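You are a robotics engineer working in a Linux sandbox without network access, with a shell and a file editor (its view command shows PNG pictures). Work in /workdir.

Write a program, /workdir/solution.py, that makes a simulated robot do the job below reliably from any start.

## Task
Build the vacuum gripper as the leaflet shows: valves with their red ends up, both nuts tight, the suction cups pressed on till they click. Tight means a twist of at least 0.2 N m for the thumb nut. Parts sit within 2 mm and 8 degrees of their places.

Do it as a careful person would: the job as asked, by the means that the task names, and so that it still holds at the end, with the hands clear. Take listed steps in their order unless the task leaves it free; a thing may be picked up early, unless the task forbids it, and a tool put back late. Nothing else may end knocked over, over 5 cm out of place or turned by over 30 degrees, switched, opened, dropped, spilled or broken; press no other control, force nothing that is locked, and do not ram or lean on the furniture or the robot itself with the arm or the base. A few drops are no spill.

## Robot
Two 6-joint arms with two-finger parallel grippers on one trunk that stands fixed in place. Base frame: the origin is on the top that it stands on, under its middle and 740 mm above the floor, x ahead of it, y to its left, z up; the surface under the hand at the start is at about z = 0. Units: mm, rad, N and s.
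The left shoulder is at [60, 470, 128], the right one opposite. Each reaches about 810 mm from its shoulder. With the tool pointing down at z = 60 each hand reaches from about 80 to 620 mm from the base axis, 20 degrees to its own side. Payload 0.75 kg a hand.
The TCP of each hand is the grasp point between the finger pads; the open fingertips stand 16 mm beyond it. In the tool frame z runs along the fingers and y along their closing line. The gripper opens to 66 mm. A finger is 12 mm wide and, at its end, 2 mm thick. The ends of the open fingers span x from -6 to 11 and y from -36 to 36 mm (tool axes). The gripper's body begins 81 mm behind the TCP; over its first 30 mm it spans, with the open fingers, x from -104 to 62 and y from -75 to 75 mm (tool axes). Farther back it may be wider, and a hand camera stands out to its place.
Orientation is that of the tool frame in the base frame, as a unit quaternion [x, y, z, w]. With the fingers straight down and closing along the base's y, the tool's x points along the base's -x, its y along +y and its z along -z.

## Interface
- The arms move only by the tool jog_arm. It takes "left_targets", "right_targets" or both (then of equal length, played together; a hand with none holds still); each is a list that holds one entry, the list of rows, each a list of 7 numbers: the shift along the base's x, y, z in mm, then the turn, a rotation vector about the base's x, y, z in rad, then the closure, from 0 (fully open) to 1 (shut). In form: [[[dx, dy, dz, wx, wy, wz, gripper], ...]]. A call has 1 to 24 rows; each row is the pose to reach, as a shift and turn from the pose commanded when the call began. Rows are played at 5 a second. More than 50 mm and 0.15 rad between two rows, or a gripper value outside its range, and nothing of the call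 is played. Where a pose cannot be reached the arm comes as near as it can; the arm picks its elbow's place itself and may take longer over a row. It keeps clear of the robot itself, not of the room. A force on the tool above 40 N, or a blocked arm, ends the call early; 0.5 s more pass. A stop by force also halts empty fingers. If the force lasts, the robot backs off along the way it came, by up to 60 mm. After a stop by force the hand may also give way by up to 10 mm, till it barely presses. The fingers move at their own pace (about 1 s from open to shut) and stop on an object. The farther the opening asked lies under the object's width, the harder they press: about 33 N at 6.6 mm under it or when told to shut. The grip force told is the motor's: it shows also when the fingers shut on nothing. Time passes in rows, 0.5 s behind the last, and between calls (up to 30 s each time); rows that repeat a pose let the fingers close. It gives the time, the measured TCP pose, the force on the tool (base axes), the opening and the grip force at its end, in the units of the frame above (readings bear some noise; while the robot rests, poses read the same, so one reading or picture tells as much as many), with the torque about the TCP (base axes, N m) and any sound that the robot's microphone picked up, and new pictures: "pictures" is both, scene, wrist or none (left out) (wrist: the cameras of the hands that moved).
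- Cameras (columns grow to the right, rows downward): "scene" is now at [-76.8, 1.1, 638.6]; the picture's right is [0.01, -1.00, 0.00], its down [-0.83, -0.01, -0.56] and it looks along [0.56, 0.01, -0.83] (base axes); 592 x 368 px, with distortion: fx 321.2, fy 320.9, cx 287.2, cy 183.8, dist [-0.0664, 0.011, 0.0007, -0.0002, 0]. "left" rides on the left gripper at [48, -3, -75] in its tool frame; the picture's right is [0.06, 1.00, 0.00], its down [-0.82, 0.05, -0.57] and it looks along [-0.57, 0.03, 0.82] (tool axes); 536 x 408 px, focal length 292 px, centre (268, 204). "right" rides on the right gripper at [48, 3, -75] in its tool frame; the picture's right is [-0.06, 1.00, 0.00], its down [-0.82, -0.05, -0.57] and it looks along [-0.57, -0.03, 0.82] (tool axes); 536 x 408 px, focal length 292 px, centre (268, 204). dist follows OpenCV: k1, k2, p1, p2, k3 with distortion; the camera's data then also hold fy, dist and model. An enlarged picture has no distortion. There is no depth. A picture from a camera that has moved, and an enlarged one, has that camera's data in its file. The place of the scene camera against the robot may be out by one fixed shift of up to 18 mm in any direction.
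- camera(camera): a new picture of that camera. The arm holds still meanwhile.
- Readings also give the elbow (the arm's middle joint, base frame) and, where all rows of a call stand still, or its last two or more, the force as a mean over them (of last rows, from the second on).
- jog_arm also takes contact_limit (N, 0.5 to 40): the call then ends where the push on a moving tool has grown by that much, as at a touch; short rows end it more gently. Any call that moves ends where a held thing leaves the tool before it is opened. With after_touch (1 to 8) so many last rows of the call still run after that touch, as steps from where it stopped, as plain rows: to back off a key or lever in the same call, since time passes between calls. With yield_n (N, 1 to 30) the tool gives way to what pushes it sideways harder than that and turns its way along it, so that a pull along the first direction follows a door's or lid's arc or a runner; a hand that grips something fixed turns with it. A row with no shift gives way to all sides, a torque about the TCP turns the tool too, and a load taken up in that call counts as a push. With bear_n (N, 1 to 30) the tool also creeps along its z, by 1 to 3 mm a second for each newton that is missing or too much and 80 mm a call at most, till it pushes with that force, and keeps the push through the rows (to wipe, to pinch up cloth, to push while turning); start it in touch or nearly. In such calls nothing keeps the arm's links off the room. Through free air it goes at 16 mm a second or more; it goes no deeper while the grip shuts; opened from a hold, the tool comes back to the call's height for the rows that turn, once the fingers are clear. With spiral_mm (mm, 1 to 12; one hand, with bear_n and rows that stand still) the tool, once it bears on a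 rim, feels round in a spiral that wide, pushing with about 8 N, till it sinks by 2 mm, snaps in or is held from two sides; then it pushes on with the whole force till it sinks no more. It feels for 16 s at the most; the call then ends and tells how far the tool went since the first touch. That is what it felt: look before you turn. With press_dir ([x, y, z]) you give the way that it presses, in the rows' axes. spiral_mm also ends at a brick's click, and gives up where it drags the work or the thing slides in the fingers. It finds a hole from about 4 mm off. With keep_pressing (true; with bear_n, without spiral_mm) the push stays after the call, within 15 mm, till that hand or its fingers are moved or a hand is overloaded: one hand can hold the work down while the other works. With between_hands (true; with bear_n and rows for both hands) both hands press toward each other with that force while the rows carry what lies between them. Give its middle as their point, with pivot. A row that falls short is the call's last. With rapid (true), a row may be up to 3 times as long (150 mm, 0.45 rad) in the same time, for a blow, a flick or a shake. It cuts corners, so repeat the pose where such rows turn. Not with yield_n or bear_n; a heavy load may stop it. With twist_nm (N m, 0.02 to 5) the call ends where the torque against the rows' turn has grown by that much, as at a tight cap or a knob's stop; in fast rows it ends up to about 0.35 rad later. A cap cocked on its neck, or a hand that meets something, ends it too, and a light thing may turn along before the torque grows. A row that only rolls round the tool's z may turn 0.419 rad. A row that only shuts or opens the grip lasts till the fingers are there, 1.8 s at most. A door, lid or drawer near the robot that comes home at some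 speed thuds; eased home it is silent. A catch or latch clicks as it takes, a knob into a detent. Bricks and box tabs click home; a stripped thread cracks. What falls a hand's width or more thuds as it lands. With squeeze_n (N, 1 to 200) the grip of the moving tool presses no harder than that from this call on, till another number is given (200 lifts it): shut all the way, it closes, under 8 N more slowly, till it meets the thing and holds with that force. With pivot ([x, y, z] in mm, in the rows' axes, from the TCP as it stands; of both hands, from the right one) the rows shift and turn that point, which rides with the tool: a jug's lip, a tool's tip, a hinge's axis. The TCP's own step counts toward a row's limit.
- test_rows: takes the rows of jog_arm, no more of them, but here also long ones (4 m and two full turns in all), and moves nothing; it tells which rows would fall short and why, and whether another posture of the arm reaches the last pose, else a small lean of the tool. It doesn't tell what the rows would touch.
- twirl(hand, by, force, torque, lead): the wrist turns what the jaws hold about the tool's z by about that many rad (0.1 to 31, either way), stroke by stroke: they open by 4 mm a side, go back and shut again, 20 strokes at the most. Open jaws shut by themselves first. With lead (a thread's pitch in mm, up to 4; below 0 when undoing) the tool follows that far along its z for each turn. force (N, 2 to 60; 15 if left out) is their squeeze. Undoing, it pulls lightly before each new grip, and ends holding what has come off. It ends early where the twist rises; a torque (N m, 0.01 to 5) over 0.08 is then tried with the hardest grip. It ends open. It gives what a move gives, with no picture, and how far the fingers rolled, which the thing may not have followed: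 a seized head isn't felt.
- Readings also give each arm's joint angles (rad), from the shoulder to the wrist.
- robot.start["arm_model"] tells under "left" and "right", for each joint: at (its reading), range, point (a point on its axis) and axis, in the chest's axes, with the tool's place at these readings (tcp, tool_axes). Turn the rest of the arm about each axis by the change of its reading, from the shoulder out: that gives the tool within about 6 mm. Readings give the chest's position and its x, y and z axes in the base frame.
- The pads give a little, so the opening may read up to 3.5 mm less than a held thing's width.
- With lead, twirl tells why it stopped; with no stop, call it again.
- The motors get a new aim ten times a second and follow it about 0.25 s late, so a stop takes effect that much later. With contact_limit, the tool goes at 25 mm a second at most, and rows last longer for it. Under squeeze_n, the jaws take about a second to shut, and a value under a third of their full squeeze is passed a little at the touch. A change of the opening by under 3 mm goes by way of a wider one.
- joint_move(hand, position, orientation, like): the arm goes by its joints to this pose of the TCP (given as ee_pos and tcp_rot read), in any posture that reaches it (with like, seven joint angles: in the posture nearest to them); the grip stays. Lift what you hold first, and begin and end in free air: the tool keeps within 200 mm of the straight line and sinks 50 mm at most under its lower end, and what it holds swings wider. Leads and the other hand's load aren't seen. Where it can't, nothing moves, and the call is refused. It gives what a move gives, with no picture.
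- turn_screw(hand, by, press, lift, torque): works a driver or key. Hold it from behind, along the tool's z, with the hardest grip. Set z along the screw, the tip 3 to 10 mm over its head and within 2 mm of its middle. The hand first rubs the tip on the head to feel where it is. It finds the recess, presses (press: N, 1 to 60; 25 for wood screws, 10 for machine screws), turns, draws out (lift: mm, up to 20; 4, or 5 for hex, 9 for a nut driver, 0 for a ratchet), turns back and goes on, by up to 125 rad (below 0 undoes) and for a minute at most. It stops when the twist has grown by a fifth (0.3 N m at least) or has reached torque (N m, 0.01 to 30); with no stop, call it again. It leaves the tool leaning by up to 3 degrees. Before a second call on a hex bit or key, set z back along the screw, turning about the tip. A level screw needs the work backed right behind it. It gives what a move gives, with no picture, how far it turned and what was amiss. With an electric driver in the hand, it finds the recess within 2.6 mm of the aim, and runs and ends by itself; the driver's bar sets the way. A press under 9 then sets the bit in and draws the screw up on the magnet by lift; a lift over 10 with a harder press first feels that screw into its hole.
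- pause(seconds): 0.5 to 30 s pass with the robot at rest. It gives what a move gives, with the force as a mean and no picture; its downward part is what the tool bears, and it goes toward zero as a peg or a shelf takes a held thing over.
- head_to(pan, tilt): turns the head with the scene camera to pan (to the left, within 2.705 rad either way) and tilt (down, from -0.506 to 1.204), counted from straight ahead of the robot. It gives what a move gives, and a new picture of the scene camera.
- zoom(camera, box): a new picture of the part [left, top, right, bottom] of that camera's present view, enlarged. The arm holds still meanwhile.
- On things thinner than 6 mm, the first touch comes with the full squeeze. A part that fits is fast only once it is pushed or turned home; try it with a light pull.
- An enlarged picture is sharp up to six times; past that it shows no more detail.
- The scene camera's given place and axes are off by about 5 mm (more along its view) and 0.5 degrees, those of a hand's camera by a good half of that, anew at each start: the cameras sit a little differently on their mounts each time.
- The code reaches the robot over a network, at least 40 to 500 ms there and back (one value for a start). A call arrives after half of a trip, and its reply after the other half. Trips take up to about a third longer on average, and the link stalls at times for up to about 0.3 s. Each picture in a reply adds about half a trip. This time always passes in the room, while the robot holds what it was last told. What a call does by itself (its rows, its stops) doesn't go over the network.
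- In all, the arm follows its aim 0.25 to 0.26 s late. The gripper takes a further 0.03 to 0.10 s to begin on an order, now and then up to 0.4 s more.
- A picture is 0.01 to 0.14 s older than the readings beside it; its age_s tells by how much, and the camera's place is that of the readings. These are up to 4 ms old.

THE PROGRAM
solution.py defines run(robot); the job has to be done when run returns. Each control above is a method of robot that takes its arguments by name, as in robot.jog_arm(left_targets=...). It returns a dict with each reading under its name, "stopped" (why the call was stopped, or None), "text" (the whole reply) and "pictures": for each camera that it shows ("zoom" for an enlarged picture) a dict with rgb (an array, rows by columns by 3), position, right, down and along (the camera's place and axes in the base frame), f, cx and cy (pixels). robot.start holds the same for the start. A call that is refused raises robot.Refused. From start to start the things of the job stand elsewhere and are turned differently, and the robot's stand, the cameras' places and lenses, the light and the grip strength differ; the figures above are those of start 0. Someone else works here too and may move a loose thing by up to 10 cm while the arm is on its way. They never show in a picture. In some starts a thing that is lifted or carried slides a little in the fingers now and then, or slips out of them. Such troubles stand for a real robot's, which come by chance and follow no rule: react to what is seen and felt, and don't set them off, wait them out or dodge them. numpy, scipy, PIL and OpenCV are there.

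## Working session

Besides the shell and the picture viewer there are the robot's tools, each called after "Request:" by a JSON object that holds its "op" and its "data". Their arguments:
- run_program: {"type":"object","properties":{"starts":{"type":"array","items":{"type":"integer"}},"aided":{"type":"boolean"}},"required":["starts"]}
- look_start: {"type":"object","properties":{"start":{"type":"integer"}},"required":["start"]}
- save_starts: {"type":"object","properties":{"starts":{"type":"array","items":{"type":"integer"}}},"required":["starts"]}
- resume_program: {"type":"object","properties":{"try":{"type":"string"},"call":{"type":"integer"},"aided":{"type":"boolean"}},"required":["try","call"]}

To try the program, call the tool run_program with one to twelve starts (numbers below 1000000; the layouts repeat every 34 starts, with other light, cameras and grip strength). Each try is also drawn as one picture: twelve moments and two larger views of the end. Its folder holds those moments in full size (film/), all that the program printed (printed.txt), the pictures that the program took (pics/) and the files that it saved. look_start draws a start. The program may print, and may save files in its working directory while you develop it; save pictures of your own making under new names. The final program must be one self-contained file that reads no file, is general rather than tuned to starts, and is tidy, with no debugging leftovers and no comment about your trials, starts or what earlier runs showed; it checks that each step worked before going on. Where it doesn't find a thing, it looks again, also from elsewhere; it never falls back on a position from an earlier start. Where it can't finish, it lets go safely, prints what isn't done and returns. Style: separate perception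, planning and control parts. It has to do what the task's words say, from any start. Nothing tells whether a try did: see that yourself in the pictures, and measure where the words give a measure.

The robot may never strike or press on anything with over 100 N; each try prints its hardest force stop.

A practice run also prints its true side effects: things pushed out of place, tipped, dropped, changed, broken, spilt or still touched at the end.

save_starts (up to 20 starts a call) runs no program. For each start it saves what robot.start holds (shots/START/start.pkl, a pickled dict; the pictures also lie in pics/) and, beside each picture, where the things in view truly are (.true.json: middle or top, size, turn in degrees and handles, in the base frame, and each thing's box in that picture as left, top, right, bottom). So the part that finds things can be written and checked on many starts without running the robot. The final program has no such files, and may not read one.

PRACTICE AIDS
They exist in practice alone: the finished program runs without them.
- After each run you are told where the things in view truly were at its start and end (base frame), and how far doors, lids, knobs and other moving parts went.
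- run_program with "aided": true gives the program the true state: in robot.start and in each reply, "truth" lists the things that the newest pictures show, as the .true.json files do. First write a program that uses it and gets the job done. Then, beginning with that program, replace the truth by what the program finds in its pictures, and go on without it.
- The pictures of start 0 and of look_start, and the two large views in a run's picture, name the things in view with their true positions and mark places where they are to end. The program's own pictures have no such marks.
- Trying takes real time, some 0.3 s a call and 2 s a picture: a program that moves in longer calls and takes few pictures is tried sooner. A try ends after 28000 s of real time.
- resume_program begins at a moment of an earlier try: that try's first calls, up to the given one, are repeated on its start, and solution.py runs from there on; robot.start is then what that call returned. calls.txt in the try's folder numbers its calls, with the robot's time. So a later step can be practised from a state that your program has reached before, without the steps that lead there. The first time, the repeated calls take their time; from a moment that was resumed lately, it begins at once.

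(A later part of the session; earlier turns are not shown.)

```bash
cd /workdir && cat src/e_control.py
```

```text
# ======================================================================================
# Control
# ======================================================================================

class Arm:
    """Moves one arm to true poses, making up for the friction and the sag of its joints."""
    MOST_ROWS = 24

    def __init__(self, robot, name):
        self.robot, self.name = robot, name
        start = robot.start
        self.kinematics = Kinematics(start["arm_model"][name], np.array(start[f"{name}_ee_pos"]))
        self.clicked = False
        self.read(start)
        self.command = self.kinematics.forward(self.joints)
        picture = Picture(start["pictures"][name])
        self.tone = picture.tone
        self.model = ArmModel(self.kinematics, inverse(self.command) @ picture.read_pose)
        self.slack = np.zeros(6)    # -1 to 1: how far each joint's friction is wound up
        self.closure = 0.0
        self.load = None
        self.parked = False

    def read(self, reply):
        joints = self.kinematics.from_reading(reply[f"{self.name}_joint angles"])
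        jacobian = self.kinematics.jacobian(joints)[:3]
        miss = reply[f"{self.name}_ee_pos"] - self.kinematics.forward(joints)[:3, 3]
        self.joints = joints + jacobian.T @ np.linalg.solve(jacobian @ jacobian.T + 1e5 * np.eye(3),
                                                            miss)
        self.opening = reply[f"{self.name}_gripper_width"]
        self.push = reply[f"{self.name}_ft_force"][2]
        self.twist = -self.kinematics.forward(joints)[:3, 2] @ reply[f"{self.name}_moment"]
        self.clicked |= any(line.startswith("heard") and ("snap" in line or "click" in line)
                            for line in reply.get("text", "").splitlines())
        self.reply = reply  # dev

    @property
    def tool(self):
        return self.model.tool(self.joints)

    def _sag_and_play(self, joints):
        load = self.kinematics.weight_torques(joints)
        return (-0.0022 * load * (0, 1, 1, 0, 0, 0),
                np.array([0.002, 0.004 + 0.0014 * abs(load[1]), 0.008, 0.0023, 0.003, 0.0023]))

    def _aim(self, joints, slack):
        """The pose to command so that the joints come to rest at the given readings."""
        sag, play = self._sag_and_play(joints)
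        return joints + sag + play * slack

    def jog(self, rows, **options):
        """Plays rows of shifts and turns from the commanded pose. Tells why it was stopped."""
        targets = [[*map(float, row), self.closure] for row in rows]
        reply = self.robot.jog_arm(**{f"{self.name}_targets": [targets]}, **options)
        self.read(reply)
        self.command = pose_of(self.command[:3, 3] + rows[-1][:3],
                               pose_of(turn=rows[-1][3:])[:3, :3] @ self.command[:3, :3])
        if reply["stopped"]:
            self.command, self.slack = self.kinematics.forward(self.joints), np.zeros(6)
        return reply["stopped"]

    def follow(self, path):
        """Goes along a list of joint readings."""
        aim = self._aim(self.joints, self.slack)
        self.command, self.parked = self.kinematics.forward(aim), False
        aims, joints, slack = [], self.joints, self.slack
        for point in path:
            slack = np.clip(slack + (point - joints) / 0.001, -1, 1)
            goal = self._aim(point, slack)
            step = difference(self.kinematics.forward(goal), self.kinematics.forward(aim))
            count = int(max(length(step[:3]) / 46, length(step[3:]) / 0.125)) + 1
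            aims += list(np.linspace(aim, goal, count + 1)[1:])
            aim, joints = goal, point
        for batch in np.array_split(aims, -(-len(aims) // self.MOST_ROWS)):
            stopped = self.jog([difference(self.kinematics.forward(aim), self.command)
                                for aim in batch])
            if stopped:
                raise Setback(f"the {self.name} arm was stopped: {stopped}")
        sag, play = self._sag_and_play(self.joints)
        self.slack = np.clip(0.5 * slack + 0.5 * (aim - sag - self.joints) / play, -1, 1)

    def move(self, goal, step=15.0):
        """Goes straight to a pose of the tool, by `step` mm a row."""
        self.follow(straight_path(self.model, self.tool, goal, step))

    def rise(self, height, step=15.0):
        self.move(shifted(self.tool, height * UP), step)

    def height_over(self, goal):
        return self.tool[2, 3] - goal[2, 3]

    def settle(self, goal, sideways=0.7, upward=1.5):
        """Corrects the tool's pose until it is near enough to the goal."""
        for _ in range(5):
            miss = difference(self.tool, goal)
            if length(miss[:2]) < sideways and abs(miss[2]) < upward and length(miss[3:]) < 0.008:
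                break
            self.move(goal, 8.0)

    def lower(self, goal, lowest, force, step=3.0):
        """Goes down over a pose in short moves, until it is `lowest` above it, something clicks,
        the fingers move or something holds it up against the force. Gives the height left."""
        self.clicked, stalls, opening = False, 0, self.opening
        height = self.height_over(goal)
        while (height > lowest and not self.clicked and abs(self.opening - opening) < 1.5
               and stalls < (1 if self.push > force else 5)):
            aim = max(height - step, lowest - 1.5)
            self.move(shifted(goal, aim * UP), step)
            stalls = stalls + 1 if self.height_over(goal) > (height + aim) / 2 else 0
            height = self.height_over(goal)
            trace("     lower", difference(self.tool, goal)[:3], self.reply[self.name + "_ft_force"], self.opening, stalls)
        return height

    def is_held_down(self):
        """Pulls up lightly. Tells whether what is in the hand is fast; if not, the hand rises."""
        start = self.tool
        for _ in range(3):
            before = self.tool
            self.rise(4.5, 4.5)
            trace("     pulled", self.height_over(before), self.push)
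            if self.push < -6 and self.height_over(before) < 2.7:
                return True
        return self.height_over(start) < 2

    def roll(self, angle, place, **options):
        """Rolls the hand fast about its own axis while it makes for a place. That shakes the
        joints free of their friction. Tells why it was stopped."""
        shift = self._resting_command() + place - self.tool[:3, 3] - self.command[:3, 3]
        count = int(abs(angle) / 0.4) + 1
        row = np.r_[shift, angle * self.command[:3, 2]]
        stopped = self.jog([row * k / count for k in range(1, count + 1)], **options)
        self.slack = np.zeros(6)
        if self.closure < 1 and not stopped:
            self.command[:3, 3] = self._resting_command()
        return stopped

    def _resting_command(self):
        return self.kinematics.forward(self._aim(self.joints, 0))[:3, 3]

    def set_opening(self, opening):
        """The fingers go to this opening with the next move."""
        self.closure = float(np.clip(1 - opening / FULL_OPENING, 0, 1))

    def open_to(self, opening):
        self.set_opening(opening)
        self.jog([np.zeros(6)])

    def grip(self, force, width):
        """Shuts the fingers. Tells whether they have met something of the given width."""
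        self.closure = 1.0
        self.jog([np.zeros(6)], squeeze_n=float(force))
        return -4.5 < self.opening - width < 2.0

    def look(self):
        """A picture of the hand's camera, with the fingers left out."""
        picture = Picture(self.robot.camera(camera=self.name)["pictures"][self.name], self.tone)
        picture.pose = self.model.camera(self.joints)
        picture.cover(Shape(whole_fingers(self.opening + 1)), self.tool,
                      22 if self.model.fingers_at is None else 4)
        return picture

    def hide_in(self, picture):
        """Leaves the arm out of a picture of another camera."""
        picture.cover(Shape(bulk=(*whole_fingers(self.opening), *HAND_BODY)), self.tool, 8)
        _, _, points = self.kinematics.links(self.joints)
        cube = block(0, 0, 80, 80, -40, 40)
        picture.cover(Shape(bulk=[np.r_[cube + points[k], cube + points[k + 1]] for k in (1, 2)]),
                      np.eye(4))


class Cell:
    """Takes the arms about the bench, and keeps the layout up to date with the cameras."""
    PARKING = 245.0, 0.2, 280.0     # of each hand: distance from its shoulder, bearing, height
    HEAD_POSES = (0.0, 1.0), (0.25, 0.95), (-0.25, 0.95)
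    CALIBRATION_VIEWS = ((0, 0.45, 130), (-1.5, 0.1, 110), (0, 0, 90), (1.5, 0, 90),
                         (0.7, -0.3, 110))      # yaw, tilt and distance from the housing

    def __init__(self, robot):
        self.robot = robot
        self.arms = {name: Arm(robot, name) for name in ("left", "right")}
        self.models = {name: arm.model for name, arm in self.arms.items()}
        self.layout = Layout(trunk_shape([arm.kinematics.shoulder for arm in self.arms.values()]))
        self.head_poses = list(self.HEAD_POSES)
        self.scene = None
        self.scene_correction = None
        self.mistaken = []      # sightings that a close look has not borne out

    # ---- moving about

    def travel(self, arm, goal):
        """Takes a hand to a pose, over everything in between, with the other one out of the way."""
        for other in self.arms.values():
            if other is not arm:
                self.park(other)
        change = difference(goal, arm.tool)
        if length(change[:2]) < 12 and length(change[3:]) < 0.15:
            arm.move(goal)
        else:
            self._cross(arm, goal)

    def park(self, arm):
        if not arm.parked:
            distance, bearing, height = self.PARKING
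            x, y, _ = arm.kinematics.shoulder
            bearing *= -np.sign(y)
            self._cross(arm, tool_down((x + distance * np.cos(bearing),
                                        y + distance * np.sin(bearing), height), bearing))
            arm.parked = True

    def _cross(self, arm, goal):
        points, step = hand_points(max(arm.opening, FULL_OPENING * (1 - arm.closure))), 40.0
        if arm.load:
            kind = arm.load.part.kind
            corners = kind.shape.corners[ConvexHull(kind.shape.corners).vertices]
            points = np.r_[points, carry(arm.load.held, surface_points(corners, 12.0))]
            step = 40.0 if kind in SMALL_KINDS else 25.0
        arm.follow(plan_route(arm.model, arm.joints, goal, points, self.layout.obstacles(), step))

    def view_of(self, point, height):
        """A hand camera's picture of a point from above; None if no hand gets there."""
        name, pose = plan_view(self.models, self.layout, point, height)
        if name is None:
            return None
        self.arms[name].set_opening(FULL_OPENING)
        self.travel(self.arms[name], pose)
        return self.arms[name].look()

    # ---- the scene camera

    def _zoom(self, box):
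        box = np.clip(box, 0, np.tile(self.scene.size, 2))
        reply = self.robot.zoom(camera="scene", box=box.tolist())
        return Picture(reply["pictures"]["zoom"], self.scene.tone)

    def _placed(self, picture):
        if self.scene_correction is not None:
            picture.pose = self.scene_correction @ picture.read_pose
        for arm in self.arms.values():
            arm.hide_in(picture)
        return picture

    def overview(self):
        """An enlarged picture of the whole bench, with the arms out of the way."""
        for arm in self.arms.values():
            self.park(arm)
        size = np.tile(self.scene.size, 2)
        return self._placed(stitched([self._zoom(size * (x, y, x + 0.44, y + 0.44))
                                      for x in (0.07, 0.47) for y in (0.13, 0.52)]))

    def close_up(self):
        """An enlarged picture of the assembly."""
        pixels = self.scene.pixel(carry(self.layout.assembly, block(0, 0, 270, 150, 0, 70)))
        return self._placed(self._zoom(np.r_[pixels.min(axis=0), pixels.max(axis=0)]))

    # ---- getting started

    def calibrate(self):
        """Shows the housing to all cameras, to learn where the hands and the cameras truly are.
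        Gives an overview."""
        layout = self.layout
        pan, tilt = self.head_poses[0]
        self.head_poses.append(self.head_poses.pop(0))
        self.scene = Picture(self.robot.head_to(pan=pan, tilt=tilt)["pictures"]["scene"])
        picture = self.overview()
        first = find_anywhere(picture, HOUSING, 0.0)
        if not is_sure(first):
            raise Setback("the housing isn't in view")
        layout.assembly = levelled(picture.pose @ first.view)
        layout.furniture = find_furniture(picture)
        self._calibrate_arms()
        picture = self.overview()
        pose = upright(*(picture.pose @ first.view)[:3, 3], yaw_of(layout.assembly))
        _, fit = fit_part(picture, HOUSING, pose, (12, 12, 12, 0.009, 0.009, 0.009), 8)
        trace("scene", difference(fit.view, first.view) * [1, 1, 1, 57, 57, 57], fit.matched, fit.visible)
        if not is_sure(fit) or length(difference(fit.view, first.view)[:2]) > 4:
            raise Setback("the housing has been moved")
        self.scene_correction = layout.assembly @ inverse(fit.view) @ inverse(picture.read_pose)
        for view in (picture, self.scene):
            view.pose = self.scene_correction @ view.read_pose
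        return picture

    def _calibrate_arms(self):
        layout, shots = self.layout, []
        middle = carry(layout.assembly, (0, 0, RIM_LEVEL))
        for arm in self.arms.values():
            outward = middle - arm.kinematics.shoulder
            for yaw, tilt, distance in self.CALIBRATION_VIEWS:
                pose = tool_down(middle, np.arctan2(outward[1], outward[0]) + yaw, tilt)
                self.travel(arm, pose @ pose_of((0, 0, -distance)))
                shots.append((arm, arm.joints, arm.look()))
        for extent in (60, 15):
            sightings = []
            for arm, joints, picture in shots:
                picture.pose = arm.model.camera(joints)
                fit = find_near(picture, HOUSING, layout.assembly, extent)
                if is_sure(fit, 150):
                    sightings.append((arm.model, joints, fit))
            layout.assembly = calibrate(list(self.models.values()), sightings, layout.assembly)
        for arm in self.arms.values():
            spots = [find_fingers(picture, arm.model, FULL_OPENING)
                     for owner, _, picture in shots if owner is arm]
            spots = [spot for spot in spots if spot is not None]
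            if not spots or sum(model is arm.model for model, _, _ in sightings) < 4:
                raise Setback(f"the {arm.name} hand's camera doesn't see clearly")
            arm.model.fingers_at = np.median(spots, axis=0)
            trace("errors", len(sightings), arm.model.errors * arm.model.LIKELY * np.r_[[57] * 6, [1e3] * 4, 1, 1, 1, [57] * 3], arm.model.finger_shift)

    # ---- finding things

    def survey(self):
        """Takes stock of the bench with the scene camera."""
        layout = self.layout
        picture = self.calibrate() if self.scene_correction is None else self.overview()
        layout.furniture, layout.loose = find_furniture(picture), []
        self._take_stock(picture, (GASKET, PLATE))
        self._find_assembly(without(picture, layout.loose + layout.exposed))
        layout.stands = find_stands(without(picture, layout.built + layout.loose, layout.furniture))
        self._take_stock(picture, SMALL_KINDS)
        trace("survey", " ".join("%s%s%d" % (p.kind.name[:3], "" if p.rest == "upright" else "(" + p.rest + ")", 100 * p.score) for p in layout.loose), len(layout.stands), len(layout.furniture))
        show("survey", picture, *[(p.kind.shape, picture.view_of(p.pose)) for p in layout.loose + layout.built])

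    def _take_stock(self, picture, kinds):
        layout = self.layout
        carried = [arm.load.part.kind for arm in self.arms.values() if arm.load]
        for kind in kinds:
            count = len(layout.open_seats(kind)) - carried.count(kind)
            found = find_parts(picture, kind, layout) if count else []
            if len(found) < count and kind in SMALL_KINDS:
                found = find_parts(picture, kind, layout, raised=True)
            layout.loose += self._credible(found)[:count]

    def _credible(self, parts):
        """The sightings, which count less for each time that a close look hasn't borne them out."""
        for part in parts:
            part.score -= 0.2 * sum(map(part.is_near, self.mistaken))
        return sorted((part for part in parts if part.score > 0.4), key=lambda part: -part.score)

    def _find_assembly(self, picture):
        layout, top = self.layout, self.layout.top
        if any(length((part.pose - layout.assembly)[:2, 3]) < 90 for part in layout.loose):
            return
        fit = find_near(picture, top.kind, layout.assembly @ top.pose, 15)
        if not is_sure(fit):
            fit = find_anywhere(picture, top.kind, top.pose[2, 3])
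        if not is_sure(fit):
            raise Setback("the assembly isn't in view")
        pose = levelled(picture.pose @ fit.view)
        if top.kind is not HOUSING and abs(wrap(yaw_of(pose) - yaw_of(layout.assembly))) > np.pi / 2:
            pose = pose @ upright(0, 0, 0, np.pi)
        layout.assembly = pose

    def locate_assembly(self, picture, point):
        """Brings the assembly's pose up to date. Gives how far the picture shows a point on it
        to be from where it was expected."""
        layout, top = self.layout, self.layout.top
        picture = without(picture, layout.exposed)
        expected = layout.assembly @ top.pose
        pose, fit = fit_part(picture, top.kind, expected, (2, 2, 2, 0.008, 0.008, 0.012), 9)
        if fit.share < 0.8:
            other = find_near(picture, top.kind, expected, 15, spread=(4, 4, 2, 0.008, 0.008, 0.03))
            if other.matched > fit.matched:
                pose, fit = picture.pose @ other.view, other
        shift = carry(pose @ inverse(expected), point) - point
        trace("   assembly", shift, round(57 * wrap(yaw_of(pose) - yaw_of(expected)), 2), fit.matched, fit.visible)
        show("assembly", picture, (top.kind.shape, fit.view))
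        if fit.share < 0.55:
            raise Setback("the assembly isn't where it was")
        turn = turn_about(point, wrap(yaw_of(pose) - yaw_of(expected)) * UP)
        layout.assembly = shifted(turn @ layout.assembly, shift * (1, 1, 0))
        return shift

    def inspect(self, part, picture):
        """Brings the pose of a loose part up to date from a hand camera's picture."""
        layout = self.layout
        layout.loose.remove(part)
        found = picture and find_again(picture, part, layout)
        if not found:
            self.mistaken.append(part)
            raise Setback(f"a {part.kind.name} isn't where it was seen")
        layout.loose.append(found)
        return found

    def search(self, kind, near):
        """Looks for a kind of part with the hands' cameras, outward from a point."""
        spots = [np.array((x, y)) for x in (130, 320, 500) for y in (-400, -200, 0, 200, 400)]
        spots.sort(key=lambda spot: length(spot - near[:2]))
        for spot in [near, self.layout.assembly[:3, 3]] + spots:
            picture = self.view_of(spot, 150.0)
            found = find_parts(picture, kind, self.layout, raised=True) if picture else []
            found = [part for part in self._credible(found) if part.score > 0.55]
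            if found:
                self.layout.loose.append(found[0])
                return
        self.mistaken = []
        raise Setback(f"a {kind.name} is nowhere to be seen")
```

```bash
cd /workdir && cat src/d_planning.py
```

```text
# ======================================================================================
# Planning
# ======================================================================================

FINGERS_DOWN = np.diag([-1.0, 1.0, -1.0])
LONGEST_STRETCH = 0.985     # of the straight arm
HOVER = 40.0                # of the hand over the place where it takes a part
FINGER_GAPS = {7.0: 0.0, 4.0: 2.0}  # on each side of a part to be taken, with the cost of each
RELEASE_GAP = 3.0           # on each side of a part that they let go
SEATING_TILT = 0.62         # the most that the fingers lean on a part that goes into its seat
STEEPEST_SLANT = 0.45       # of the line along which the fingers close
TILTS = np.radians([0, 8, -8, 16, -16, 24, -24, 32, -32])
TURNING_TILTS = np.radians([40, -40, 47, -47, 75, -75, 90, -90, 135, -135, 142, -142, 180])
RESTS = ("upright", "lying", "upside down")


class Setback(Exception):
    """A step has not gone as planned."""


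def tool_down(position, yaw, tilt=0.0):
    """The fingers point down and close across `yaw`; a tilt makes them point along it."""
    return pose_of(position, about_z(yaw) @ FINGERS_DOWN @ about_y(-tilt))


def surface_points(corners, spacing):
    """Points on the edges and across the faces of a convex body."""
    corners = np.asarray(corners, float)
    points = []
    for triangle in ConvexHull(corners).simplices:
        for start, end in itertools.combinations(corners[triangle], 2):
            points.append(np.linspace(start, end, int(length(end - start) / spacing) + 2))
    points = np.concatenate(points)
    return points[np.unique(np.round(points / spacing * 2), axis=0, return_index=True)[1]]


FINGER_POINTS = [surface_points(corners, 6.0) for corners in whole_fingers(0.0)]
BODY_POINTS = np.concatenate([surface_points(corners, 20.0) for corners in HAND_BODY])


def hand_points(opening):
    aside = np.array([0, min(opening, FULL_OPENING) / 2, 0])
    return np.r_[FINGER_POINTS[0] - aside, FINGER_POINTS[1] + aside, BODY_POINTS]


def posture_cost(model, tool):
    """How awkward a pose is for an arm; infinite if the arm can't work there."""
    kinematics, joints = model.kinematics, model.joints_for(tool)
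    if joints is None or joints[4] < 0.3 or (
            np.minimum(joints - kinematics.limits[:, 0], kinematics.limits[:, 1] - joints).min()
            < 0.12):
        return np.inf
    stretch = np.cos((joints[2] - kinematics.bend) / 2)
    if stretch > LONGEST_STRETCH:
        return np.inf
    return 30 * max(stretch - 0.92, 0) + 0.15 * abs(joints[5]) + 0.5 * abs(joints[3])


def remoteness(model, point):
    """A rough measure of how hard it is for an arm to work at a point."""
    return (max(length(point[:2] - model.kinematics.shoulder[:2]) - 500, 0) / 100) ** 2


@dataclass
class Hold:
    """One way to hold a part: the tool's pose in the part's frame, and the width between the
    fingers."""
    tool: np.ndarray
    width: float

    @property
    def tilt(self):
        return np.pi - lean_of(self.tool)


def holds_for(kind, tilts, depth):
    """The fingers take a part by its top, or by its waist if they lean far."""
    for tilt, (side, width) in itertools.product(tilts, enumerate(kind.widths)):
        if abs(tilt) < SEATING_TILT:
            level = kind.height - depth + 4 * abs(np.sin(tilt))
            aside, bite = (kind is not NUT) * PAD_MIDDLE + 4 * np.sin(tilt), 0
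        else:
            level, aside, bite = kind.waist, PAD_MIDDLE, min(0.25 * width, 9)
        yield Hold(tool_down((0, 0, level), np.pi / 2 * (1 - side), tilt)
                   @ pose_of((-aside, 0, bite - FINGERTIP)), width)


def end_holds(kind):
    """The fingers take a lying part by its two ends."""
    spins = [0] if kind.is_round else np.arange(12) * np.pi / 12
    for spin, side in itertools.product(spins, (-1, 1)):
        tool = upright(0, 0, kind.height / 2, spin) @ pose_of(turn=(side * np.pi / 2, 0, 0))
        yield Hold(tool @ pose_of((-PAD_MIDDLE, 0, 4 - FINGERTIP)), kind.height)


def like_poses(kind, pose):
    """The poses in which a part looks the same."""
    count = 24 if kind.is_round else 2
    return [pose @ upright(0, 0, 0, 2 * np.pi * k / count) for k in range(count)]


def best_stance(model, hold, poses, gap, obstacles, bound=COLLISION, roll=None):
    """The cost and the pose, among the given ones of a part, in which an arm best holds it.
    The hand must be able to rise from there, and should need to turn little from `roll`."""
    options = []
    slants = [abs(pose[2] @ hold.tool[:, 1]) for pose in poses]
    steepest = min(min(slants, default=0) + 0.12, STEEPEST_SLANT)
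    for pose, slant in zip(poses, slants):
        tool = pose @ hold.tool
        if slant < steepest and tool[2, 2] < -0.55:
            cost = posture_cost(model, shifted(tool, (0, 0, 30))) + 5 * slant
            if cost < bound:
                cost += posture_cost(model, tool)
            if cost < bound:
                turn = 0 if roll is None else abs(model.joints_for(tool)[5] - roll)
                options.append((cost + 0.2 * turn, pose))
    best, points = (bound, None), hand_points(hold.width + 2 * gap)
    for cost, pose in sorted(options, key=lambda option: option[0]):
        if cost < best[0]:
            cost += obstacles.crowding(carry(pose @ hold.tool, points))
            best = min(best, (cost, pose), key=lambda option: option[0])
    return best


@dataclass
class Stroke:
    """The wrist's roll from `first` to `last` over a stud, and the tool's pose at the first."""
    first: float
    last: float
    tool: np.ndarray


def plan_stroke(model, place, obstacles):
    """The widest free roll of the upright tool at a place; None if that is too little."""
    base = tool_down(place, 0.0)
    joints = model.joints_for(base)
    if joints is None:
        return None
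    points, run, widest = hand_points(NUT.widths[0] + 12), [], []
    for roll in np.linspace(-2.4, 2.4, 25):
        tool = base @ upright(0, 0, 0, roll - joints[5])
        free = (posture_cost(model, shifted(tool, (0, 0, 25))) < np.inf
                and obstacles.gaps(carry(tool, points)).min() > 5)
        run = run + [(roll, tool)] if free else []
        widest = max(widest, run, key=len)
    return Stroke(widest[0][0], widest[-1][0], widest[0][1]) if len(widest) > 8 else None


def nut_grip(layout, seat):
    """Where the grasp point stays while the fingers run a nut down its stud."""
    return carry(layout.assembly @ seat.pose, (0, 0, 11 + FINGERTIP))


def seated_poses(model, hold, layout, seat):
    """The poses in which an arm can bring a part to its seat in a given hold."""
    pose = layout.assembly @ seat.pose
    if seat.kind is not NUT:
        return like_poses(seat.kind, pose) if hold.tilt < SEATING_TILT else []
    if hold.tilt > 0.06 or length(hold.tool[:2, 3]) > 2.5:
        return []
    stroke = plan_stroke(model, nut_grip(layout, seat), layout.obstacles())
    if stroke is None:
        return []
    return [pose @ upright(0, 0, 0, yaw_of(stroke.tool) - yaw_of(pose @ hold.tool))]


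def free_spots(models, layout, part, seat, count=4):
    """Open places on the bench near a part, within easy reach of the arm next to its seat."""
    spots = np.array([(x, y, 10.0) for x in range(90, 520, 25) for y in range(-400, 401, 25)])
    giver, taker = (min(models.values(), key=lambda model: length(model.kinematics.shoulder - point))
                    for point in (part.middle, (layout.assembly @ seat.pose)[:3, 3]))
    room = layout.obstacles(part).distances(spots)
    costs = [-min(free, 80) / 25 + COLLISION * (free < 35) + length(spot - part.middle) / 250
             + remoteness(giver, spot) + 8 * remoteness(taker, spot)
             for spot, free in zip(spots, room)]
    chosen = []
    for index in np.argsort(costs):
        spot = spots[index] * (1, 1, 0)
        if len(chosen) < count and all(length(spot - other) > 50 for other in chosen) and (
                posture_cost(taker, tool_down(spot + 80 * UP, 0.0)) < np.inf):
            chosen.append(spot)
    return chosen


def bench_poses(model, _, kind, rest, spots):
    """The poses in which to put a part down. A lying one must be easy to set up from there."""
    poses = [shifted(pose, spot) for spot in spots for pose in resting_poses(kind, rest)]
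    if rest == "lying":
        poses = [pose for pose in poses if posture_cost(model, tool_down(
            pose[:3, 3] + 15 * UP, np.arctan2(-pose[1, 2], -pose[0, 2]), 0.87)) < 1.5]
    return [like for pose in poses for like in like_poses(kind, pose)]


def destinations(models, layout, part, seat):
    """Where a part may go next, best first: to its seat, or to the bench for a new hold.
    Each is a function that gives the part's poses there for an arm and a hold."""
    yield partial(seated_poses, layout=layout, seat=seat)
    if part.kind in SMALL_KINDS:
        spots = free_spots(models, layout, part, seat)
        for rest in RESTS:
            yield partial(bench_poses, kind=part.kind, rest=rest, spots=spots)


@dataclass
class Pickup:
    """How an arm takes a part, which it sees as having the pose `source`, for a seat."""
    arm: str
    part: Part
    source: np.ndarray
    hold: Hold
    gap: float
    seat: Seat


def plan_pickup(models, layout, part, seat):
    """The best way to take a part on toward its seat; None if there is none."""
    kind, obstacles = part.kind, layout.obstacles(part)
    sources = like_poses(kind, part.pose)
    depth = kind.grip_depth if kind is not GASKET else min(kind.grip_depth, part.middle[2] + 1)
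    holds = list(holds_for(kind, TILTS, depth))
    if part.rest != "upright" and kind in SMALL_KINDS:
        holds += [*holds_for(kind, TURNING_TILTS, depth), *([] if kind.has_thin_rim else end_holds(kind))]
    stances = []
    for hold, name, gap in itertools.product(holds, models, FINGER_GAPS):
        cost, source = best_stance(models[name], hold, sources, gap, obstacles)
        if source is not None:
            lean = max(np.pi - lean_of(source @ hold.tool), min(hold.tilt, SEATING_TILT))
            stances.append((cost + 5 * lean + FINGER_GAPS[gap],
                            Pickup(name, part, source, hold, gap, seat)))
    stances.sort(key=lambda stance: stance[0])
    for targets in destinations(models, layout, part, seat):
        bound, best = COLLISION, None
        for cost, pickup in stances:
            if cost < bound:
                model = models[pickup.arm]
                placing, target = best_stance(
                    model, pickup.hold, targets(model, pickup.hold), RELEASE_GAP, obstacles,
                    bound - cost, model.joints_for(pickup.source @ pickup.hold.tool)[5])
                if target is not None:
                    bound, best = cost + placing, pickup
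        if best is not None:
            return best
    return None


def plan_next_pickup(models, layout, kind):
    """Shares out the loose parts of a kind among their open seats, and plans for the first pair.
    Parts that rest on the assembly come first, then the pairs that need the longest reach."""
    parts, seats = [part for part in layout.loose if part.kind is kind], layout.open_seats(kind)
    places = [(layout.assembly @ seat.pose)[:3, 3] for seat in seats]
    effort = np.array([[min(remoteness(model, part.middle) + remoteness(model, place)
                            for model in models.values()) for place in places] for part in parts])
    blocks = 100 * np.array([[length((part.middle - place)[:2]) < 25 for place in places]
                             for part in parts])
    pairs = zip(*linear_sum_assignment(effort - blocks))
    for row, column in sorted(pairs, key=lambda pair: -(effort + blocks)[pair]):
        pickup = plan_pickup(models, layout, parts[row], seats[column])
        if pickup is not None:
            return pickup
    raise Setback(f"no hand can take the {kind.name} where it is")


@dataclass
class Load:
    """A part in a hand."""
    part: Part              # as it lay before it was taken
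    seat: Seat
    taken_at: np.ndarray    # the tool's pose
    held: np.ndarray        # its pose in the tool's frame
    width: float
    opening: float          # as read when it was taken
    tries: int = 0          # to bring it over its place
    misses: int = 0         # of its seat
    may_seat: bool = True   # otherwise it is to be put down again

    @property
    def hold(self):
        return Hold(inverse(self.held), self.width)


def plan_placing(models, arm, layout, load, roll):
    """Where an arm puts its load: whether in its seat, and in what pose.
    If there is no better place, the hand goes back to where it took the part."""
    obstacles, part, hold = layout.obstacles(), load.part, load.hold
    for rank, targets in enumerate(destinations(models, layout, part, load.seat)):
        if rank > 0 or load.may_seat:
            _, target = best_stance(models[arm], hold, targets(models[arm], hold), RELEASE_GAP,
                                    obstacles, roll=roll)
            if target is not None:
                return rank == 0, target
    poses = part.pose, load.taken_at @ load.held
    was, would_be = (carry(pose, part.kind.shape.corners)[:, 2].min() for pose in poses)
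    return False, shifted(poses[1], (was - would_be) * UP)


def plan_view(models, layout, point, height):
    """The arm and the tool's pose with which to look down on a point."""
    best, obstacles = (COLLISION, None, None), layout.obstacles()
    poses = [upright(*point[:2], height, yaw) for yaw in np.arange(12) * np.pi / 6]
    for tilt, (name, model) in itertools.product(TILTS[TILTS >= 0], models.items()):
        hold = Hold(tool_down((0, 0, 0), 0, tilt) @ pose_of((0.3 * height, 0, 0)), FULL_OPENING)
        cost, pose = best_stance(model, hold, poses, 0, obstacles, best[0] - 5 * tilt)
        if pose is not None:
            best = (cost + 5 * tilt, name, pose @ hold.tool)
    return best[1:]


def within_reach(model, tool):
    """The joints for a pose, drawn in toward the shoulder as far as the arm's length needs."""
    inward = unit((model.kinematics.shoulder - tool[:3, 3]) * (1, 1, 0))
    for distance in range(0, 400, 4):
        joints = model.joints_for(shifted(tool, distance * inward))
        if joints is not None and np.cos((joints[2] - model.kinematics.bend) / 2) < 0.993:
            return joints
    raise Setback("a pose lies beyond the arm's reach")


def straight_path(model, start, goal, step, turn_step=0.1):
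    """Joints along a straight line of the tool."""
    change = difference(goal, start)
    count = int(max(length(change[:3]) / step, length(change[3:]) / turn_step)) + 1
    return [within_reach(model, between(start, goal, k / count)) for k in range(1, count + 1)]


def plan_route(model, joints, goal, points, obstacles, step):
    """Joints along a way that rises, crosses over everything and comes down on the goal.
    `points` lie on the hand and on what it holds."""
    start = model.tool(joints)
    hangs = max(pose[2, 3] - carry(pose, points)[:, 2].min() for pose in (start, goal))
    best = (-np.inf, None)
    for level, draw_in in itertools.product((60, 80, 105, 150), (0, 60, 140)):
        tops = [shifted(pose, (0, 0, max(level + hangs - pose[2, 3], 0))) for pose in (start, goal)]
        first, last = (within_reach(model, top) for top in tops)
        count = int(max(length(tops[1][:3, 3] - tops[0][:3, 3]) / step * 1.2,
                        abs(last - first).max() / 0.1)) + 1
        across = []
        for share in np.linspace(0, 1, count + 1):
            pose = model.tool(first + share * (last - first))
            inward = unit((model.kinematics.shoulder - pose[:3, 3]) * (1, 1, 0))
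            pose[:3, 3] += draw_in * np.sin(np.pi * share) * inward
            pose[2, 3] = tops[0][2, 3] + share * (tops[1][2, 3] - tops[0][2, 3])
            across.append(pose)
        room = min(obstacles.gaps(carry(pose, points)).min() for pose in across)
        if room > best[0] + 1:
            best = (room, tops, across)
        if room >= 17:
            break
    _, tops, across = best
    return (straight_path(model, start, tops[0], step)
            + [within_reach(model, pose) for pose in across]
            + [within_reach(model, tops[1])] + straight_path(model, tops[1], goal, 0.6 * step))
```

```bash
cd /workdir && cat src/c2_finding.py
```

```text
def stitched(tiles):
    """One picture from enlarged pictures that share a camera."""
    f = np.mean([tile.f for tile in tiles])
    low = np.min([-tile.centre / tile.f for tile in tiles], axis=0) * f
    high = np.max([(tile.size - tile.centre) / tile.f for tile in tiles], axis=0) * f
    size = tuple(int(n) for n in high - low)
    total, weight = np.zeros((size[1], size[0], 3), np.float32), np.zeros(size[::-1], np.float32)
    for tile in tiles:
        scale = f / tile.f
        warp = np.c_[scale * np.eye(2), -low - 0.5 - scale * (tile.centre - 0.5)]
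        inner = cv2.distanceTransform(np.pad(np.ones(tile.size[::-1] - 2, np.uint8), 1),
                                      cv2.DIST_C, 3) ** 2
        share = cv2.warpAffine(inner, warp, size)
        total += cv2.warpAffine(tile.rgb, warp, size, flags=cv2.INTER_CUBIC) * share[..., None]
        weight += share
    axes = tiles[0].read_pose
    picture = Picture(dict(rgb=total / np.maximum(weight, 1e-6)[..., None], f=f, cx=-low[0],
                           cy=-low[1], position=axes[:3, 3], right=axes[:3, 0], down=axes[:3, 1],
                           along=axes[:3, 2]), tiles[0].tone)
    picture.covered[weight < 1] = 1
    return picture


def edge_maps(image, shown):
    """For eight directions, how clearly an edge runs across each near each pixel."""
    gradients = [cv2.Sobel(np.log(image + 10), cv2.CV_32F, *order) / 8 for order in ((1, 0), (0, 1))]
    maps = []
    for angle in np.arange(8) * np.pi / 8:
        c, s = float(np.cos(angle)), float(np.sin(angle))
        across = np.linalg.norm(gradients[0] * c + gradients[1] * s, axis=2)
        along = np.linalg.norm(gradients[1] * c - gradients[0] * s, axis=2)
        edges = np.clip((across - along) / 0.05, 0, 1) * shown
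        edges = cv2.GaussianBlur(cv2.dilate(edges, np.ones((2, 2))), (0, 0), 1.0)
        maps.append(edges - cv2.blur(edges, (15, 15)))
    return maps


def search_large(picture, kind, poses, extent, cell):
    """Slides each of the poses, which share a place, over a view from above by up to `extent`
    along x and y. Gives the poses at which edges and colour agree best with the kind."""
    level = carry(poses[0], (0, 0, min(kind.height, 10) if kind is not HOUSING else 23))[2]
    middle, slide, rim = poses[0][:2, 3], (np.array(extent) / cell).astype(int), int(150 / cell)
    x, y = (middle[i] + cell * np.arange(-slide[i] - rim, slide[i] + rim + 1) for i in (0, 1))
    pixels = picture.pixel(np.dstack([*np.meshgrid(x, y), np.full((len(y), len(x)), level)]))
    shown = cv2.erode(picture.shows(pixels).astype(np.float32), np.ones((3, 3)))
    blur = 0.4 * cell * picture.f / length(picture.pose[:3, 3] - poses[0][:3, 3])
    maps = edge_maps(picture.sample(cv2.GaussianBlur(picture.smooth, (0, 0), blur), pixels), shown)
    spots = np.array([(*port, 12) for port in PORTS] if kind is PLATE else
                     [(x, y, 3) for x in (-100, 0, 100) for y in (-50, 50)])
    if kind.colour:
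        colour = shown * picture.sample(picture.colour(kind.colour).astype(np.float32), pixels)
        maps.append(10 * (cv2.blur(colour, (5, 5)) - (kind is PLATE) * cv2.blur(colour, (17, 17))))

    def flat(points):
        return (picture.on_level(picture.pixel(points), level)[:, :2] - middle) / cell + rim

    found = []
    for pose in poses:
        points, tangents = (column[::3] for column in kind.shape.contour(picture.view_of(pose)))
        places = flat(carry(pose, points))
        run = flat(carry(pose, points + tangents)) - places
        channels = np.round(np.arctan2(run[:, 0], -run[:, 1]) / (np.pi / 8)) % 8
        marks = np.c_[channels, places]
        if kind.colour:
            marks = np.r_[marks, np.c_[np.full(len(spots), 8), flat(carry(pose, spots))]]
        score = np.zeros(2 * slide[::-1] + 1, np.float32)
        for channel, column, row in np.round(marks).astype(int).clip(0, 2 * rim):
            score += maps[channel][row:row + score.shape[0], column:column + score.shape[1]]
        _, best, _, place = cv2.minMaxLoc(score)
        found.append((best, shifted(pose, (*(cell * (place - slide)), 0))))
    return [pose for _, pose in sorted(found, key=lambda entry: -entry[0])]


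LOOSE = np.array([10, 10, 10, 0.08, 0.08, 0.08])


def find_large(picture, kind, poses, extent, cell=2.5, spread=LOOSE):
    """The best fit of the housing, gasket or plate among the results of a search."""
    reach = 4.5 * picture.f / length(picture.pose[:3, 3] - poses[0][:3, 3])
    fits = [fit_shape(picture, kind.shape, picture.view_of(pose), spread, max(reach, 4))
            for pose in search_large(picture, kind, poses, extent, cell)[:4]]
    best = max(fits, key=lambda fit: fit.matched)
    for factor in (2, 1, 3):
        if best.share < 0.88:
            again = fit_shape(picture, kind.shape, best.view, spread, max(factor * reach, 4))
            best = max(best, again, key=lambda fit: fit.matched)
    return best


def find_anywhere(picture, kind, level):
    """Looks for the housing, gasket or plate all over the bench, then again where it may be."""
    if kind is not GASKET:
        picture = copy.copy(picture)
        picture.covered = picture.covered | cv2.morphologyEx(
            picture.colour(GASKET.colour), cv2.MORPH_OPEN, np.ones((9, 9)))
    turn = 2 * np.pi if kind is HOUSING else np.pi
    poses = [upright(280, 0, level, yaw) for yaw in np.arange(0, turn, 0.06)]
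    tried, fits = [], []
    for rough in search_large(picture, kind, poses, (280, 520), 3.5):
        if len(tried) < 3 and not any(map(is_sure, fits)) and all(
                length((rough - other)[:2, 3]) > 40 for other in tried):
            tried.append(rough)
            fits.append(find_near(picture, kind, rough, 15, flips=(0, np.pi)) if kind is HOUSING
                        else find_leaning(picture, kind, rough, 15))
    return max(fits, key=lambda fit: (is_sure(fit), fit.merit))


def find_near(picture, kind, pose, extent, flips=(0,), spread=LOOSE):
    poses = [pose @ upright(0, 0, 0, flip + yaw)
             for flip in flips for yaw in np.linspace(-0.09, 0.09, 7)]
    return find_large(picture, kind, poses, (extent, extent), spread=spread)


def find_leaning(picture, kind, pose, extent):
    """Looks near a pose for the gasket or the plate, which may lean on something."""
    best = find_near(picture, kind, pose, extent)
    toward_camera = picture.pose[:3, 3] - pose[:3, 3]
    for lean, bearing in itertools.product((0.1, 0.25, 0.45), np.arange(4) * np.pi / 2):
        if best.share < 0.88:
            leaning = pose @ pose_of(turn=lean * about_z(bearing)[:, 1])
            sunk = max(-carry(leaning, kind.shape.corners)[:, 2].min(), 0)
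            leaning = shifted(leaning, sunk * toward_camera / toward_camera[2])
            best = max(best, find_near(picture, kind, leaning, extent), key=lambda fit: fit.merit)
    return best


def is_sure(fit, least=60):
    return fit.matched >= least and fit.share > 0.7


def outlines_of(picture, shape, pose):
    return [picture.pixel(carry(pose, solid.corners)) for solid in shape.solids]


def stencil(outlines, middle, half):
    """A square picture around a pixel with the outlines filled in."""
    inside = np.zeros((2 * half + 1, 2 * half + 1), np.uint8)
    for outline in outlines:
        hull = cv2.convexHull((16 * (0.97 * (outline - middle) + half)).astype(np.int32))
        cv2.fillConvexPoly(inside, hull, 1, shift=4)
    return inside


def window(image, middle, half, border=0):
    """The square of the image around a pixel, filled with `border` beyond the image."""
    move = np.float32([[1, 0, half - int(middle[0])], [0, 1, half - int(middle[1])]])
    return cv2.warpAffine(image, move, (2 * half + 1,) * 2, flags=cv2.INTER_NEAREST,
                          borderValue=border)


def resting_poses(kind, rest):
    """The ways in which a part rests on the level z = 0, with its middle over the origin."""
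    if rest == "lying":
        leans = [about_y(kind.lying) @ about_z(spin) for spin in (0, np.pi / 2)[:len(kind.widths)]]
        yaws = np.arange(20) * np.pi / 10
    else:
        leans = [about_y(0 if rest == "upright" else np.pi)]
        yaws = [0] if kind.is_round else np.arange(12) * np.pi / 12
    for lean, yaw in itertools.product(leans, yaws):
        turn = about_z(yaw) @ lean
        x, y, _ = turn[:, 2] * kind.height / 2
        yield pose_of((-x, -y, -(kind.shape.corners @ turn[2]).min()), turn)


def marker_agreement(picture, part, marker):
    """How well the marker's colour shows where it should on a part, and nowhere else on it."""
    kind, view = part.kind, picture.view_of(part.pose)
    whole, expected, body = (picture.mask_of(shape, view)
                             for shape in (kind.shape, kind.marker.shape, kind.marker.body))
    if kind.marker.is_behind(inverse(view)[:3, 3]):
        expected &= 1 - body
    if kind is NUT and part.rest == "upright":      # its collar is in the shade
        whole = body
    x, y, width, height = cv2.boundingRect(whole)
    area = np.s_[max(y - 1, 0):y + height + 1, max(x - 1, 0):x + width + 1]
    near = np.ones((2 * int(1.5 * picture.f / view[2, 3] + 0.5) + 1,) * 2, np.uint8)
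    inner = cv2.erode(whole[area], near) & (1 - picture.covered[area])
    seen, expected = marker[area], expected[area]
    agreed = (seen & cv2.dilate(expected, near)) + (expected & cv2.dilate(seen, near))
    slack = 0.03 * inner.sum() + 1
    return float(((agreed * inner).sum() + slack) / (((seen + expected) * inner).sum() + slack))


def match_silhouette(picture, kind, rest, mask, pixel, slide, level):
    """Slides a resting pose about a pixel to where its silhouette best fills the mask."""
    middle = carry(rest, (0, 0, kind.height / 2))
    outlines = outlines_of(picture, kind.shape,
                           shifted(rest, picture.on_level(pixel, level + middle[2]) - middle))
    half = int(min(1.3 * max(abs(outline - pixel).max() for outline in outlines), 300)) + 3
    inside = stencil(outlines, pixel, half)
    around = cv2.dilate(inside, np.ones((half // 5 * 2 + 3,) * 2)) - inside
    seen = 1 - window(picture.covered, pixel, half + slide, 1).astype(np.float32)
    filled = window(mask, pixel, half + slide) * seen
    within, beside, visible = (
        cv2.matchTemplate(image, template.astype(np.float32), cv2.TM_CCORR)
        for image, template in ((filled, inside), (filled, around), (seen, inside)))
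    score = within / np.maximum(visible, 0.75 * inside.sum()) - 0.6 * beside / around.sum()
    _, value, _, place = cv2.minMaxLoc(score)
    spot = picture.on_level(np.floor(pixel) + 0.5 + place - slide, level + middle[2])
    return Part(kind, shifted(rest, spot - middle), value)


def best_silhouette(picture, kind, mask, marker, pixel, slide, level):
    """The part near a pixel in the resting pose that best explains the colours there."""
    best = Part(kind, np.eye(4), -1.0)
    for rest, doubt in (("upright", 0), ("upside down", 0.06), ("lying", 0.08)):
        if best.score > 0.9:
            break
        parts = [match_silhouette(picture, kind, pose, mask, pixel, slide, level)
                 for pose in resting_poses(kind, rest)]
        for part in sorted(parts, key=lambda part: -part.score)[:6]:
            part.score -= doubt
            if kind.marker:
                part.score -= 0.3 * (1 - marker_agreement(picture, part, marker))
            best = max(best, part, key=lambda part: part.score)
    return best


def find_small(picture, kind, level=0.0):
    """All parts of a kind that rest on the given level in the picture, the clearest first."""
    mask = picture.colour(kind.colour)
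    marker = picture.colour(kind.marker.colour) if kind.marker else None
    if kind is EJECTOR:
        mask |= marker & cv2.morphologyEx(mask, cv2.MORPH_CLOSE, np.ones((31, 31)))
    elif kind is NUT:
        mask |= cv2.dilate(marker, np.ones((3, 3))) & cv2.dilate(mask, np.ones((31, 31)))
    mask = cv2.morphologyEx(mask, cv2.MORPH_CLOSE, np.ones((3, 3)))
    mask = cv2.morphologyEx(mask, cv2.MORPH_OPEN, np.ones((3, 3)))
    picture = copy.copy(picture)
    _, _, blobs, centres = cv2.connectedComponentsWithStats(mask & (1 - picture.covered))
    found = []
    for (_, _, width, height, area), pixel in zip(blobs[1:], centres[1:] + 0.5):
        spot = picture.on_level(pixel, level)
        expected = (kind.widths[0] * picture.f / length(spot - picture.pose[:3, 3])) ** 2
        if not 0.3 * expected < area < 8 * expected or not -60 < spot[0] < 750:
            continue
        for _ in range(1 + int(area / expected / 0.9)):
            part = best_silhouette(picture, kind, mask, marker, pixel, max(width, height) // 2,
                                   level)
            if part.score < 0.4:
                break
            found.append(part)
            picture.cover(kind.shape, part.pose, 1)
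    return sorted(found, key=lambda part: -part.score)


def fit_part(picture, kind, pose, spread, reach=6.0, frame=None):
    """Fits a part near a pose. Gives its pose and the fit."""
    fit = fit_shape(picture, kind.shape, picture.view_of(pose), spread, reach, kind.tint,
                    kind.grain, frame)
    return picture.pose @ fit.view, fit


def refined(picture, part):
    """A resting small part, placed exactly by its edges."""
    rise, give = (2.5, 0.03) if part.is_astray else (1.5, 0.005)
    spin = 0.01 if part.kind.is_round and part.rest != "lying" else 0.2
    pose, fit = fit_part(picture, part.kind, part.pose, (3, 3, rise, give, give, spin),
                         frame=pose_of(part.pose[:3, 3]))
    show("sight " + part.kind.name, picture, (part.kind.shape, fit.view))
    trace("   refined", (pose - part.pose)[:3, 3], fit.matched, fit.visible)
    return Part(part.kind, pose if fit.share > 0.5 else part.pose, fit.share, seen_closely=True)


def find_held(picture, kind, tool, held):
    """A part's pose in the tool's frame, near `held` or slid from there between the fingers.
    None if the picture doesn't bear out any."""
    top = carry(held, (0, 0, kind.height))
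    sways = (0, -0.2, 0.2) if kind.has_thin_rim else (0,)
    spread = (2, 0.4, 2.5, 0.08 if kind.has_thin_rim else 0.004, 0.08, 0.004)
    found, to_beat = None, 0.5
    for swing, down, sway in itertools.product((0, -0.2, 0.2, -0.45, 0.45), (0, -5, 5), sways):
        slid = pose_of((0, 0, down)) @ turn_about(top, (sway, swing, 0)) @ held
        pose, fit = fit_part(picture, kind, tool @ slid, spread, 8,
                             tool @ pose_of(top + (0, 0, down)))
        if fit.share > to_beat and fit.matched > 15:
            found, to_beat = inverse(tool) @ pose, fit.share + 0.05
            best = fit  # dev
        to_beat = max(to_beat, 0.67)
        if to_beat > 0.88:
            break
    trace("   held", kind.name, *(() if found is None else (carry(found, (0, 0, kind.height)) - top, difference(found, held)[3:] * 57, best.matched, best.visible)))
    show("held " + kind.name, picture, (kind.shape, picture.view_of(tool @ (held if found is None else found))))
    return found


def bench_share(picture, spot, radius):
    """How much of a circle on the bench shows the bare bench or a stand."""
    pixels = picture.pixel(ring(spot[0], spot[1], 0, radius))
    ground = picture.colour("bench") | picture.colour(STAND.colour)
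    return float(picture.sample(ground, pixels[None]).mean())


def blobs_of(picture, colour, closing):
    """The convex outlines, in pixels, of the regions of a colour, the largest first."""
    mask = picture.colour(colour) & (1 - picture.covered)
    mask = cv2.morphologyEx(mask, cv2.MORPH_OPEN, np.ones((3, 3)))
    mask = cv2.morphologyEx(mask, cv2.MORPH_CLOSE, np.ones((closing, closing)))
    outlines, _ = cv2.findContours(mask, cv2.RETR_EXTERNAL, cv2.CHAIN_APPROX_SIMPLE)
    outlines = sorted(outlines, key=cv2.contourArea, reverse=True)
    return [cv2.convexHull(outline)[:, 0] + 0.5 for outline in outlines if len(outline) > 3]


def find_prisms(picture, colour, height, least_area):
    """Upright bodies of a colour and height, such as bins and stands."""
    prisms = []
    for outline in blobs_of(picture, colour, 5):
        foot, top = (picture.on_level(outline, z)[:, :2].astype(np.float32) for z in (0, height))
        area, corners = cv2.intersectConvexConvex(foot, top)
        if least_area < area < 60000 and corners[:, 0, 0].min() > -50:
            corners = cv2.approxPolyDP(corners, 2.0, True)[:, 0]
            prisms.append(Shape(bulk=[[(x, y, z) for x, y in corners for z in (0, height)]]))
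    return prisms


def find_stands(picture):
    """The stands; of one that is partly hidden, the piece that shows."""
    stands = []
    for prism in find_prisms(picture, STAND.colour, STAND_HEIGHT, 1500):
        middle, sides, angle = cv2.minAreaRect(prism.corners[:, :2].astype(np.float32))
        pose = upright(*middle, 0, np.radians(angle + 90 * np.argmax(sides)))
        pose, fit = fit_part(picture, STAND, pose, (8, 8, 1, 0.003, 0.003, 0.05), 10)
        trace("   stand", np.array(sides), pose[:3, 3], fit.matched, fit.visible)
        if is_sure(fit, 150):
            prism = Shape(bulk=[carry(pose, solid.corners) for solid in STAND.shape.solids])
        stands.append(prism)
    return stands


LEAFLET_LEAN, LEAFLET_HEIGHT, WALL_GAP, BIN_HEIGHT = 0.26, 300.0, 190.0, 75.0


def find_leaflet(picture):
    """The leaflet that leans at the back of the bench, and the wall behind it."""
    for outline in blobs_of(picture, "white", 9)[:3]:
        foot = picture.on_level(outline, 0)
        if foot[:, 0].min() < 400 or np.ptp(foot[:, 1]) < 250:
            continue
        front = foot[foot[:, 0] < foot[:, 0].min() + 100]
        ends = front[[np.argmin(front[:, 0] + sign * front[:, 1]) for sign in (1, -1)]]
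        across = ends[1] - ends[0]
        frame = upright(*ends.mean(axis=0), np.arctan2(-across[0], across[1]))
        sheet = pose_of(turn=about_y(LEAFLET_LEAN))
        return [Shape(bulk=[carry(frame @ sheet, block(5, 0, 10, length(across), 0, LEAFLET_HEIGHT))]),
                Shape(bulk=[carry(frame, block(WALL_GAP + 25, 0, 50, 1500, 0, 800))])]
    return []


def find_furniture(picture):
    """The leaflet, the wall and the bins."""
    return find_leaflet(picture) + find_prisms(picture, "red", BIN_HEIGHT, 2500)


def without(picture, parts, shapes=()):
    """The picture with parts and other shapes left out."""
    picture = copy.copy(picture)
    for part in parts:
        picture.cover(part.kind.shape, part.pose, 3)
    for shape in shapes:
        picture.cover(shape, np.eye(4), 8)
    return picture


PLATE_KNOBS = Shape(bulk=[solid.corners for solid in PLATE.shape.outlined])
RAISED_LEVELS = (7.0, 15.0, 22.0, 31.0, 39.0, 47.0)


def find_parts(picture, kind, layout, raised=False):
    """The loose parts of a kind that the layout doesn't know yet, the clearest first.
    If `raised`, small ones may also rest on the assembly or on something else."""
    if kind not in SMALL_KINDS:
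        fit = find_anywhere(picture, kind, STAND_HEIGHT)
        return [Part(kind, picture.pose @ fit.view, fit.share)] if is_sure(fit) else []
    large = [part for part in layout.built + layout.loose if part.kind not in SMALL_KINDS]
    low = [shape for shape in layout.furniture if shape.corners[:, 2].max() <= LEAFLET_HEIGHT]
    picture = without(picture, layout.exposed, low + [layout.trunk])
    room = Obstacles(layout.furniture + [layout.trunk], [])
    found = [part for part in find_small(without(picture, large), kind)
             if abs(part.middle[1]) < 580 and bench_share(picture, part.middle, 32) > 0.25
             and room.distances(part.middle[None])[0] > 6]
    if raised:
        for part in large:
            if part.kind is PLATE:
                picture.cover(PLATE_KNOBS, part.pose, 3)
        for level in (0.0,) + RAISED_LEVELS:
            found += [part for part in find_small(picture, kind, level)
                      if abs(np.subtract(layout.levels_under(part.middle, kind), level)).min() < 4.5
                      and (level > 0 or Obstacles([], large).distances(part.middle[None])[0] < 30)]
    distinct = []
    for part in sorted(found, key=lambda part: -part.score):
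        apart = [length(np.cross(other.middle - part.middle, unit(part.middle - picture.pose[:3, 3])))
                 for other in distinct]
        if min(apart, default=np.inf) > 11 and not any(map(part.is_near, layout.loose)):
            distinct.append(part)
    return distinct


def find_again(picture, part, layout):
    """A loose part as a hand's camera shows it, at or near its last place; None if it's gone."""
    kind = part.kind
    if kind not in SMALL_KINDS:
        fit = find_leaning(picture, kind, part.pose, 20)
        show("sight " + kind.name, picture, (kind.shape, fit.view))
        trace("   refined", fit.matched, fit.visible)
        return Part(kind, picture.pose @ fit.view, fit.share, True) if is_sure(fit) else None
    if part.seen_closely and part.is_astray:
        found = refined(picture, part)
        if found.score > 0.7:
            return found
    for raised, reach in ((part.is_astray, 15), (True, 130)):
        found = [other for other in find_parts(picture, kind, layout, raised)
                 if length((other.middle - part.middle)[:2]) < reach and other.score > 0.5]
        if found:
            return refined(picture, min(found, key=lambda other: length(other.middle - part.middle)))
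    show("missing " + kind.name, picture, (kind.shape, picture.view_of(part.pose)))
    found = refined(picture, part)
    return found if found.score > 0.85 else None


def find_layer(picture, kind, pose):
    """The gasket or the plate near a pose, in the scene camera's picture; None if unclear."""
    found, fit = fit_part(picture, kind, pose, (3, 3, 1.5, 0.01, 0.01, 0.02), 7)
    trace("   layer", difference(found, pose) * [1, 1, 1, 57, 57, 57], fit.matched, fit.visible)
    show("layer", picture, (kind.shape, fit.view))
    return found if fit.share > 0.6 else None


def shows_seated(picture, seat, layout):
    """Whether the picture shows a part in its seat."""
    if picture is None:
        return False
    kind, pose = seat.kind, layout.assembly @ seat.pose
    shape = copy.copy(kind.shape)
    if kind in SMALL_KINDS:
        around = layout.exposed + [Part(layout.top.kind, layout.assembly @ layout.top.pose)]
        shape.solids = shape.solids + [
            Solid(carry(inverse(pose) @ part.pose, solid.corners))
            for part in around for solid in part.kind.shape.solids
            if part.kind is not PLATE or solid not in PLATE.shape.outlined]
    fit = fit_shape(picture, shape, picture.view_of(pose), (2, 2, 2, 0.02, 0.02, 0.02), 7,
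                    kind.tint, kind.grain)
    found = picture.pose @ fit.view
    miss = difference(found, pose)
    trace("   in seat", miss * [1, 1, 1, 57, 57, 57], fit.matched, fit.visible)
    show("seated " + kind.name, picture, (shape, fit.view))
    return (fit.share > 0.55 and fit.matched > 15 and length(miss[:2]) < 4 and abs(miss[2]) < 3.5
            and length(miss[3:5]) < (0.1 if kind in SMALL_KINDS else 0.03))
```

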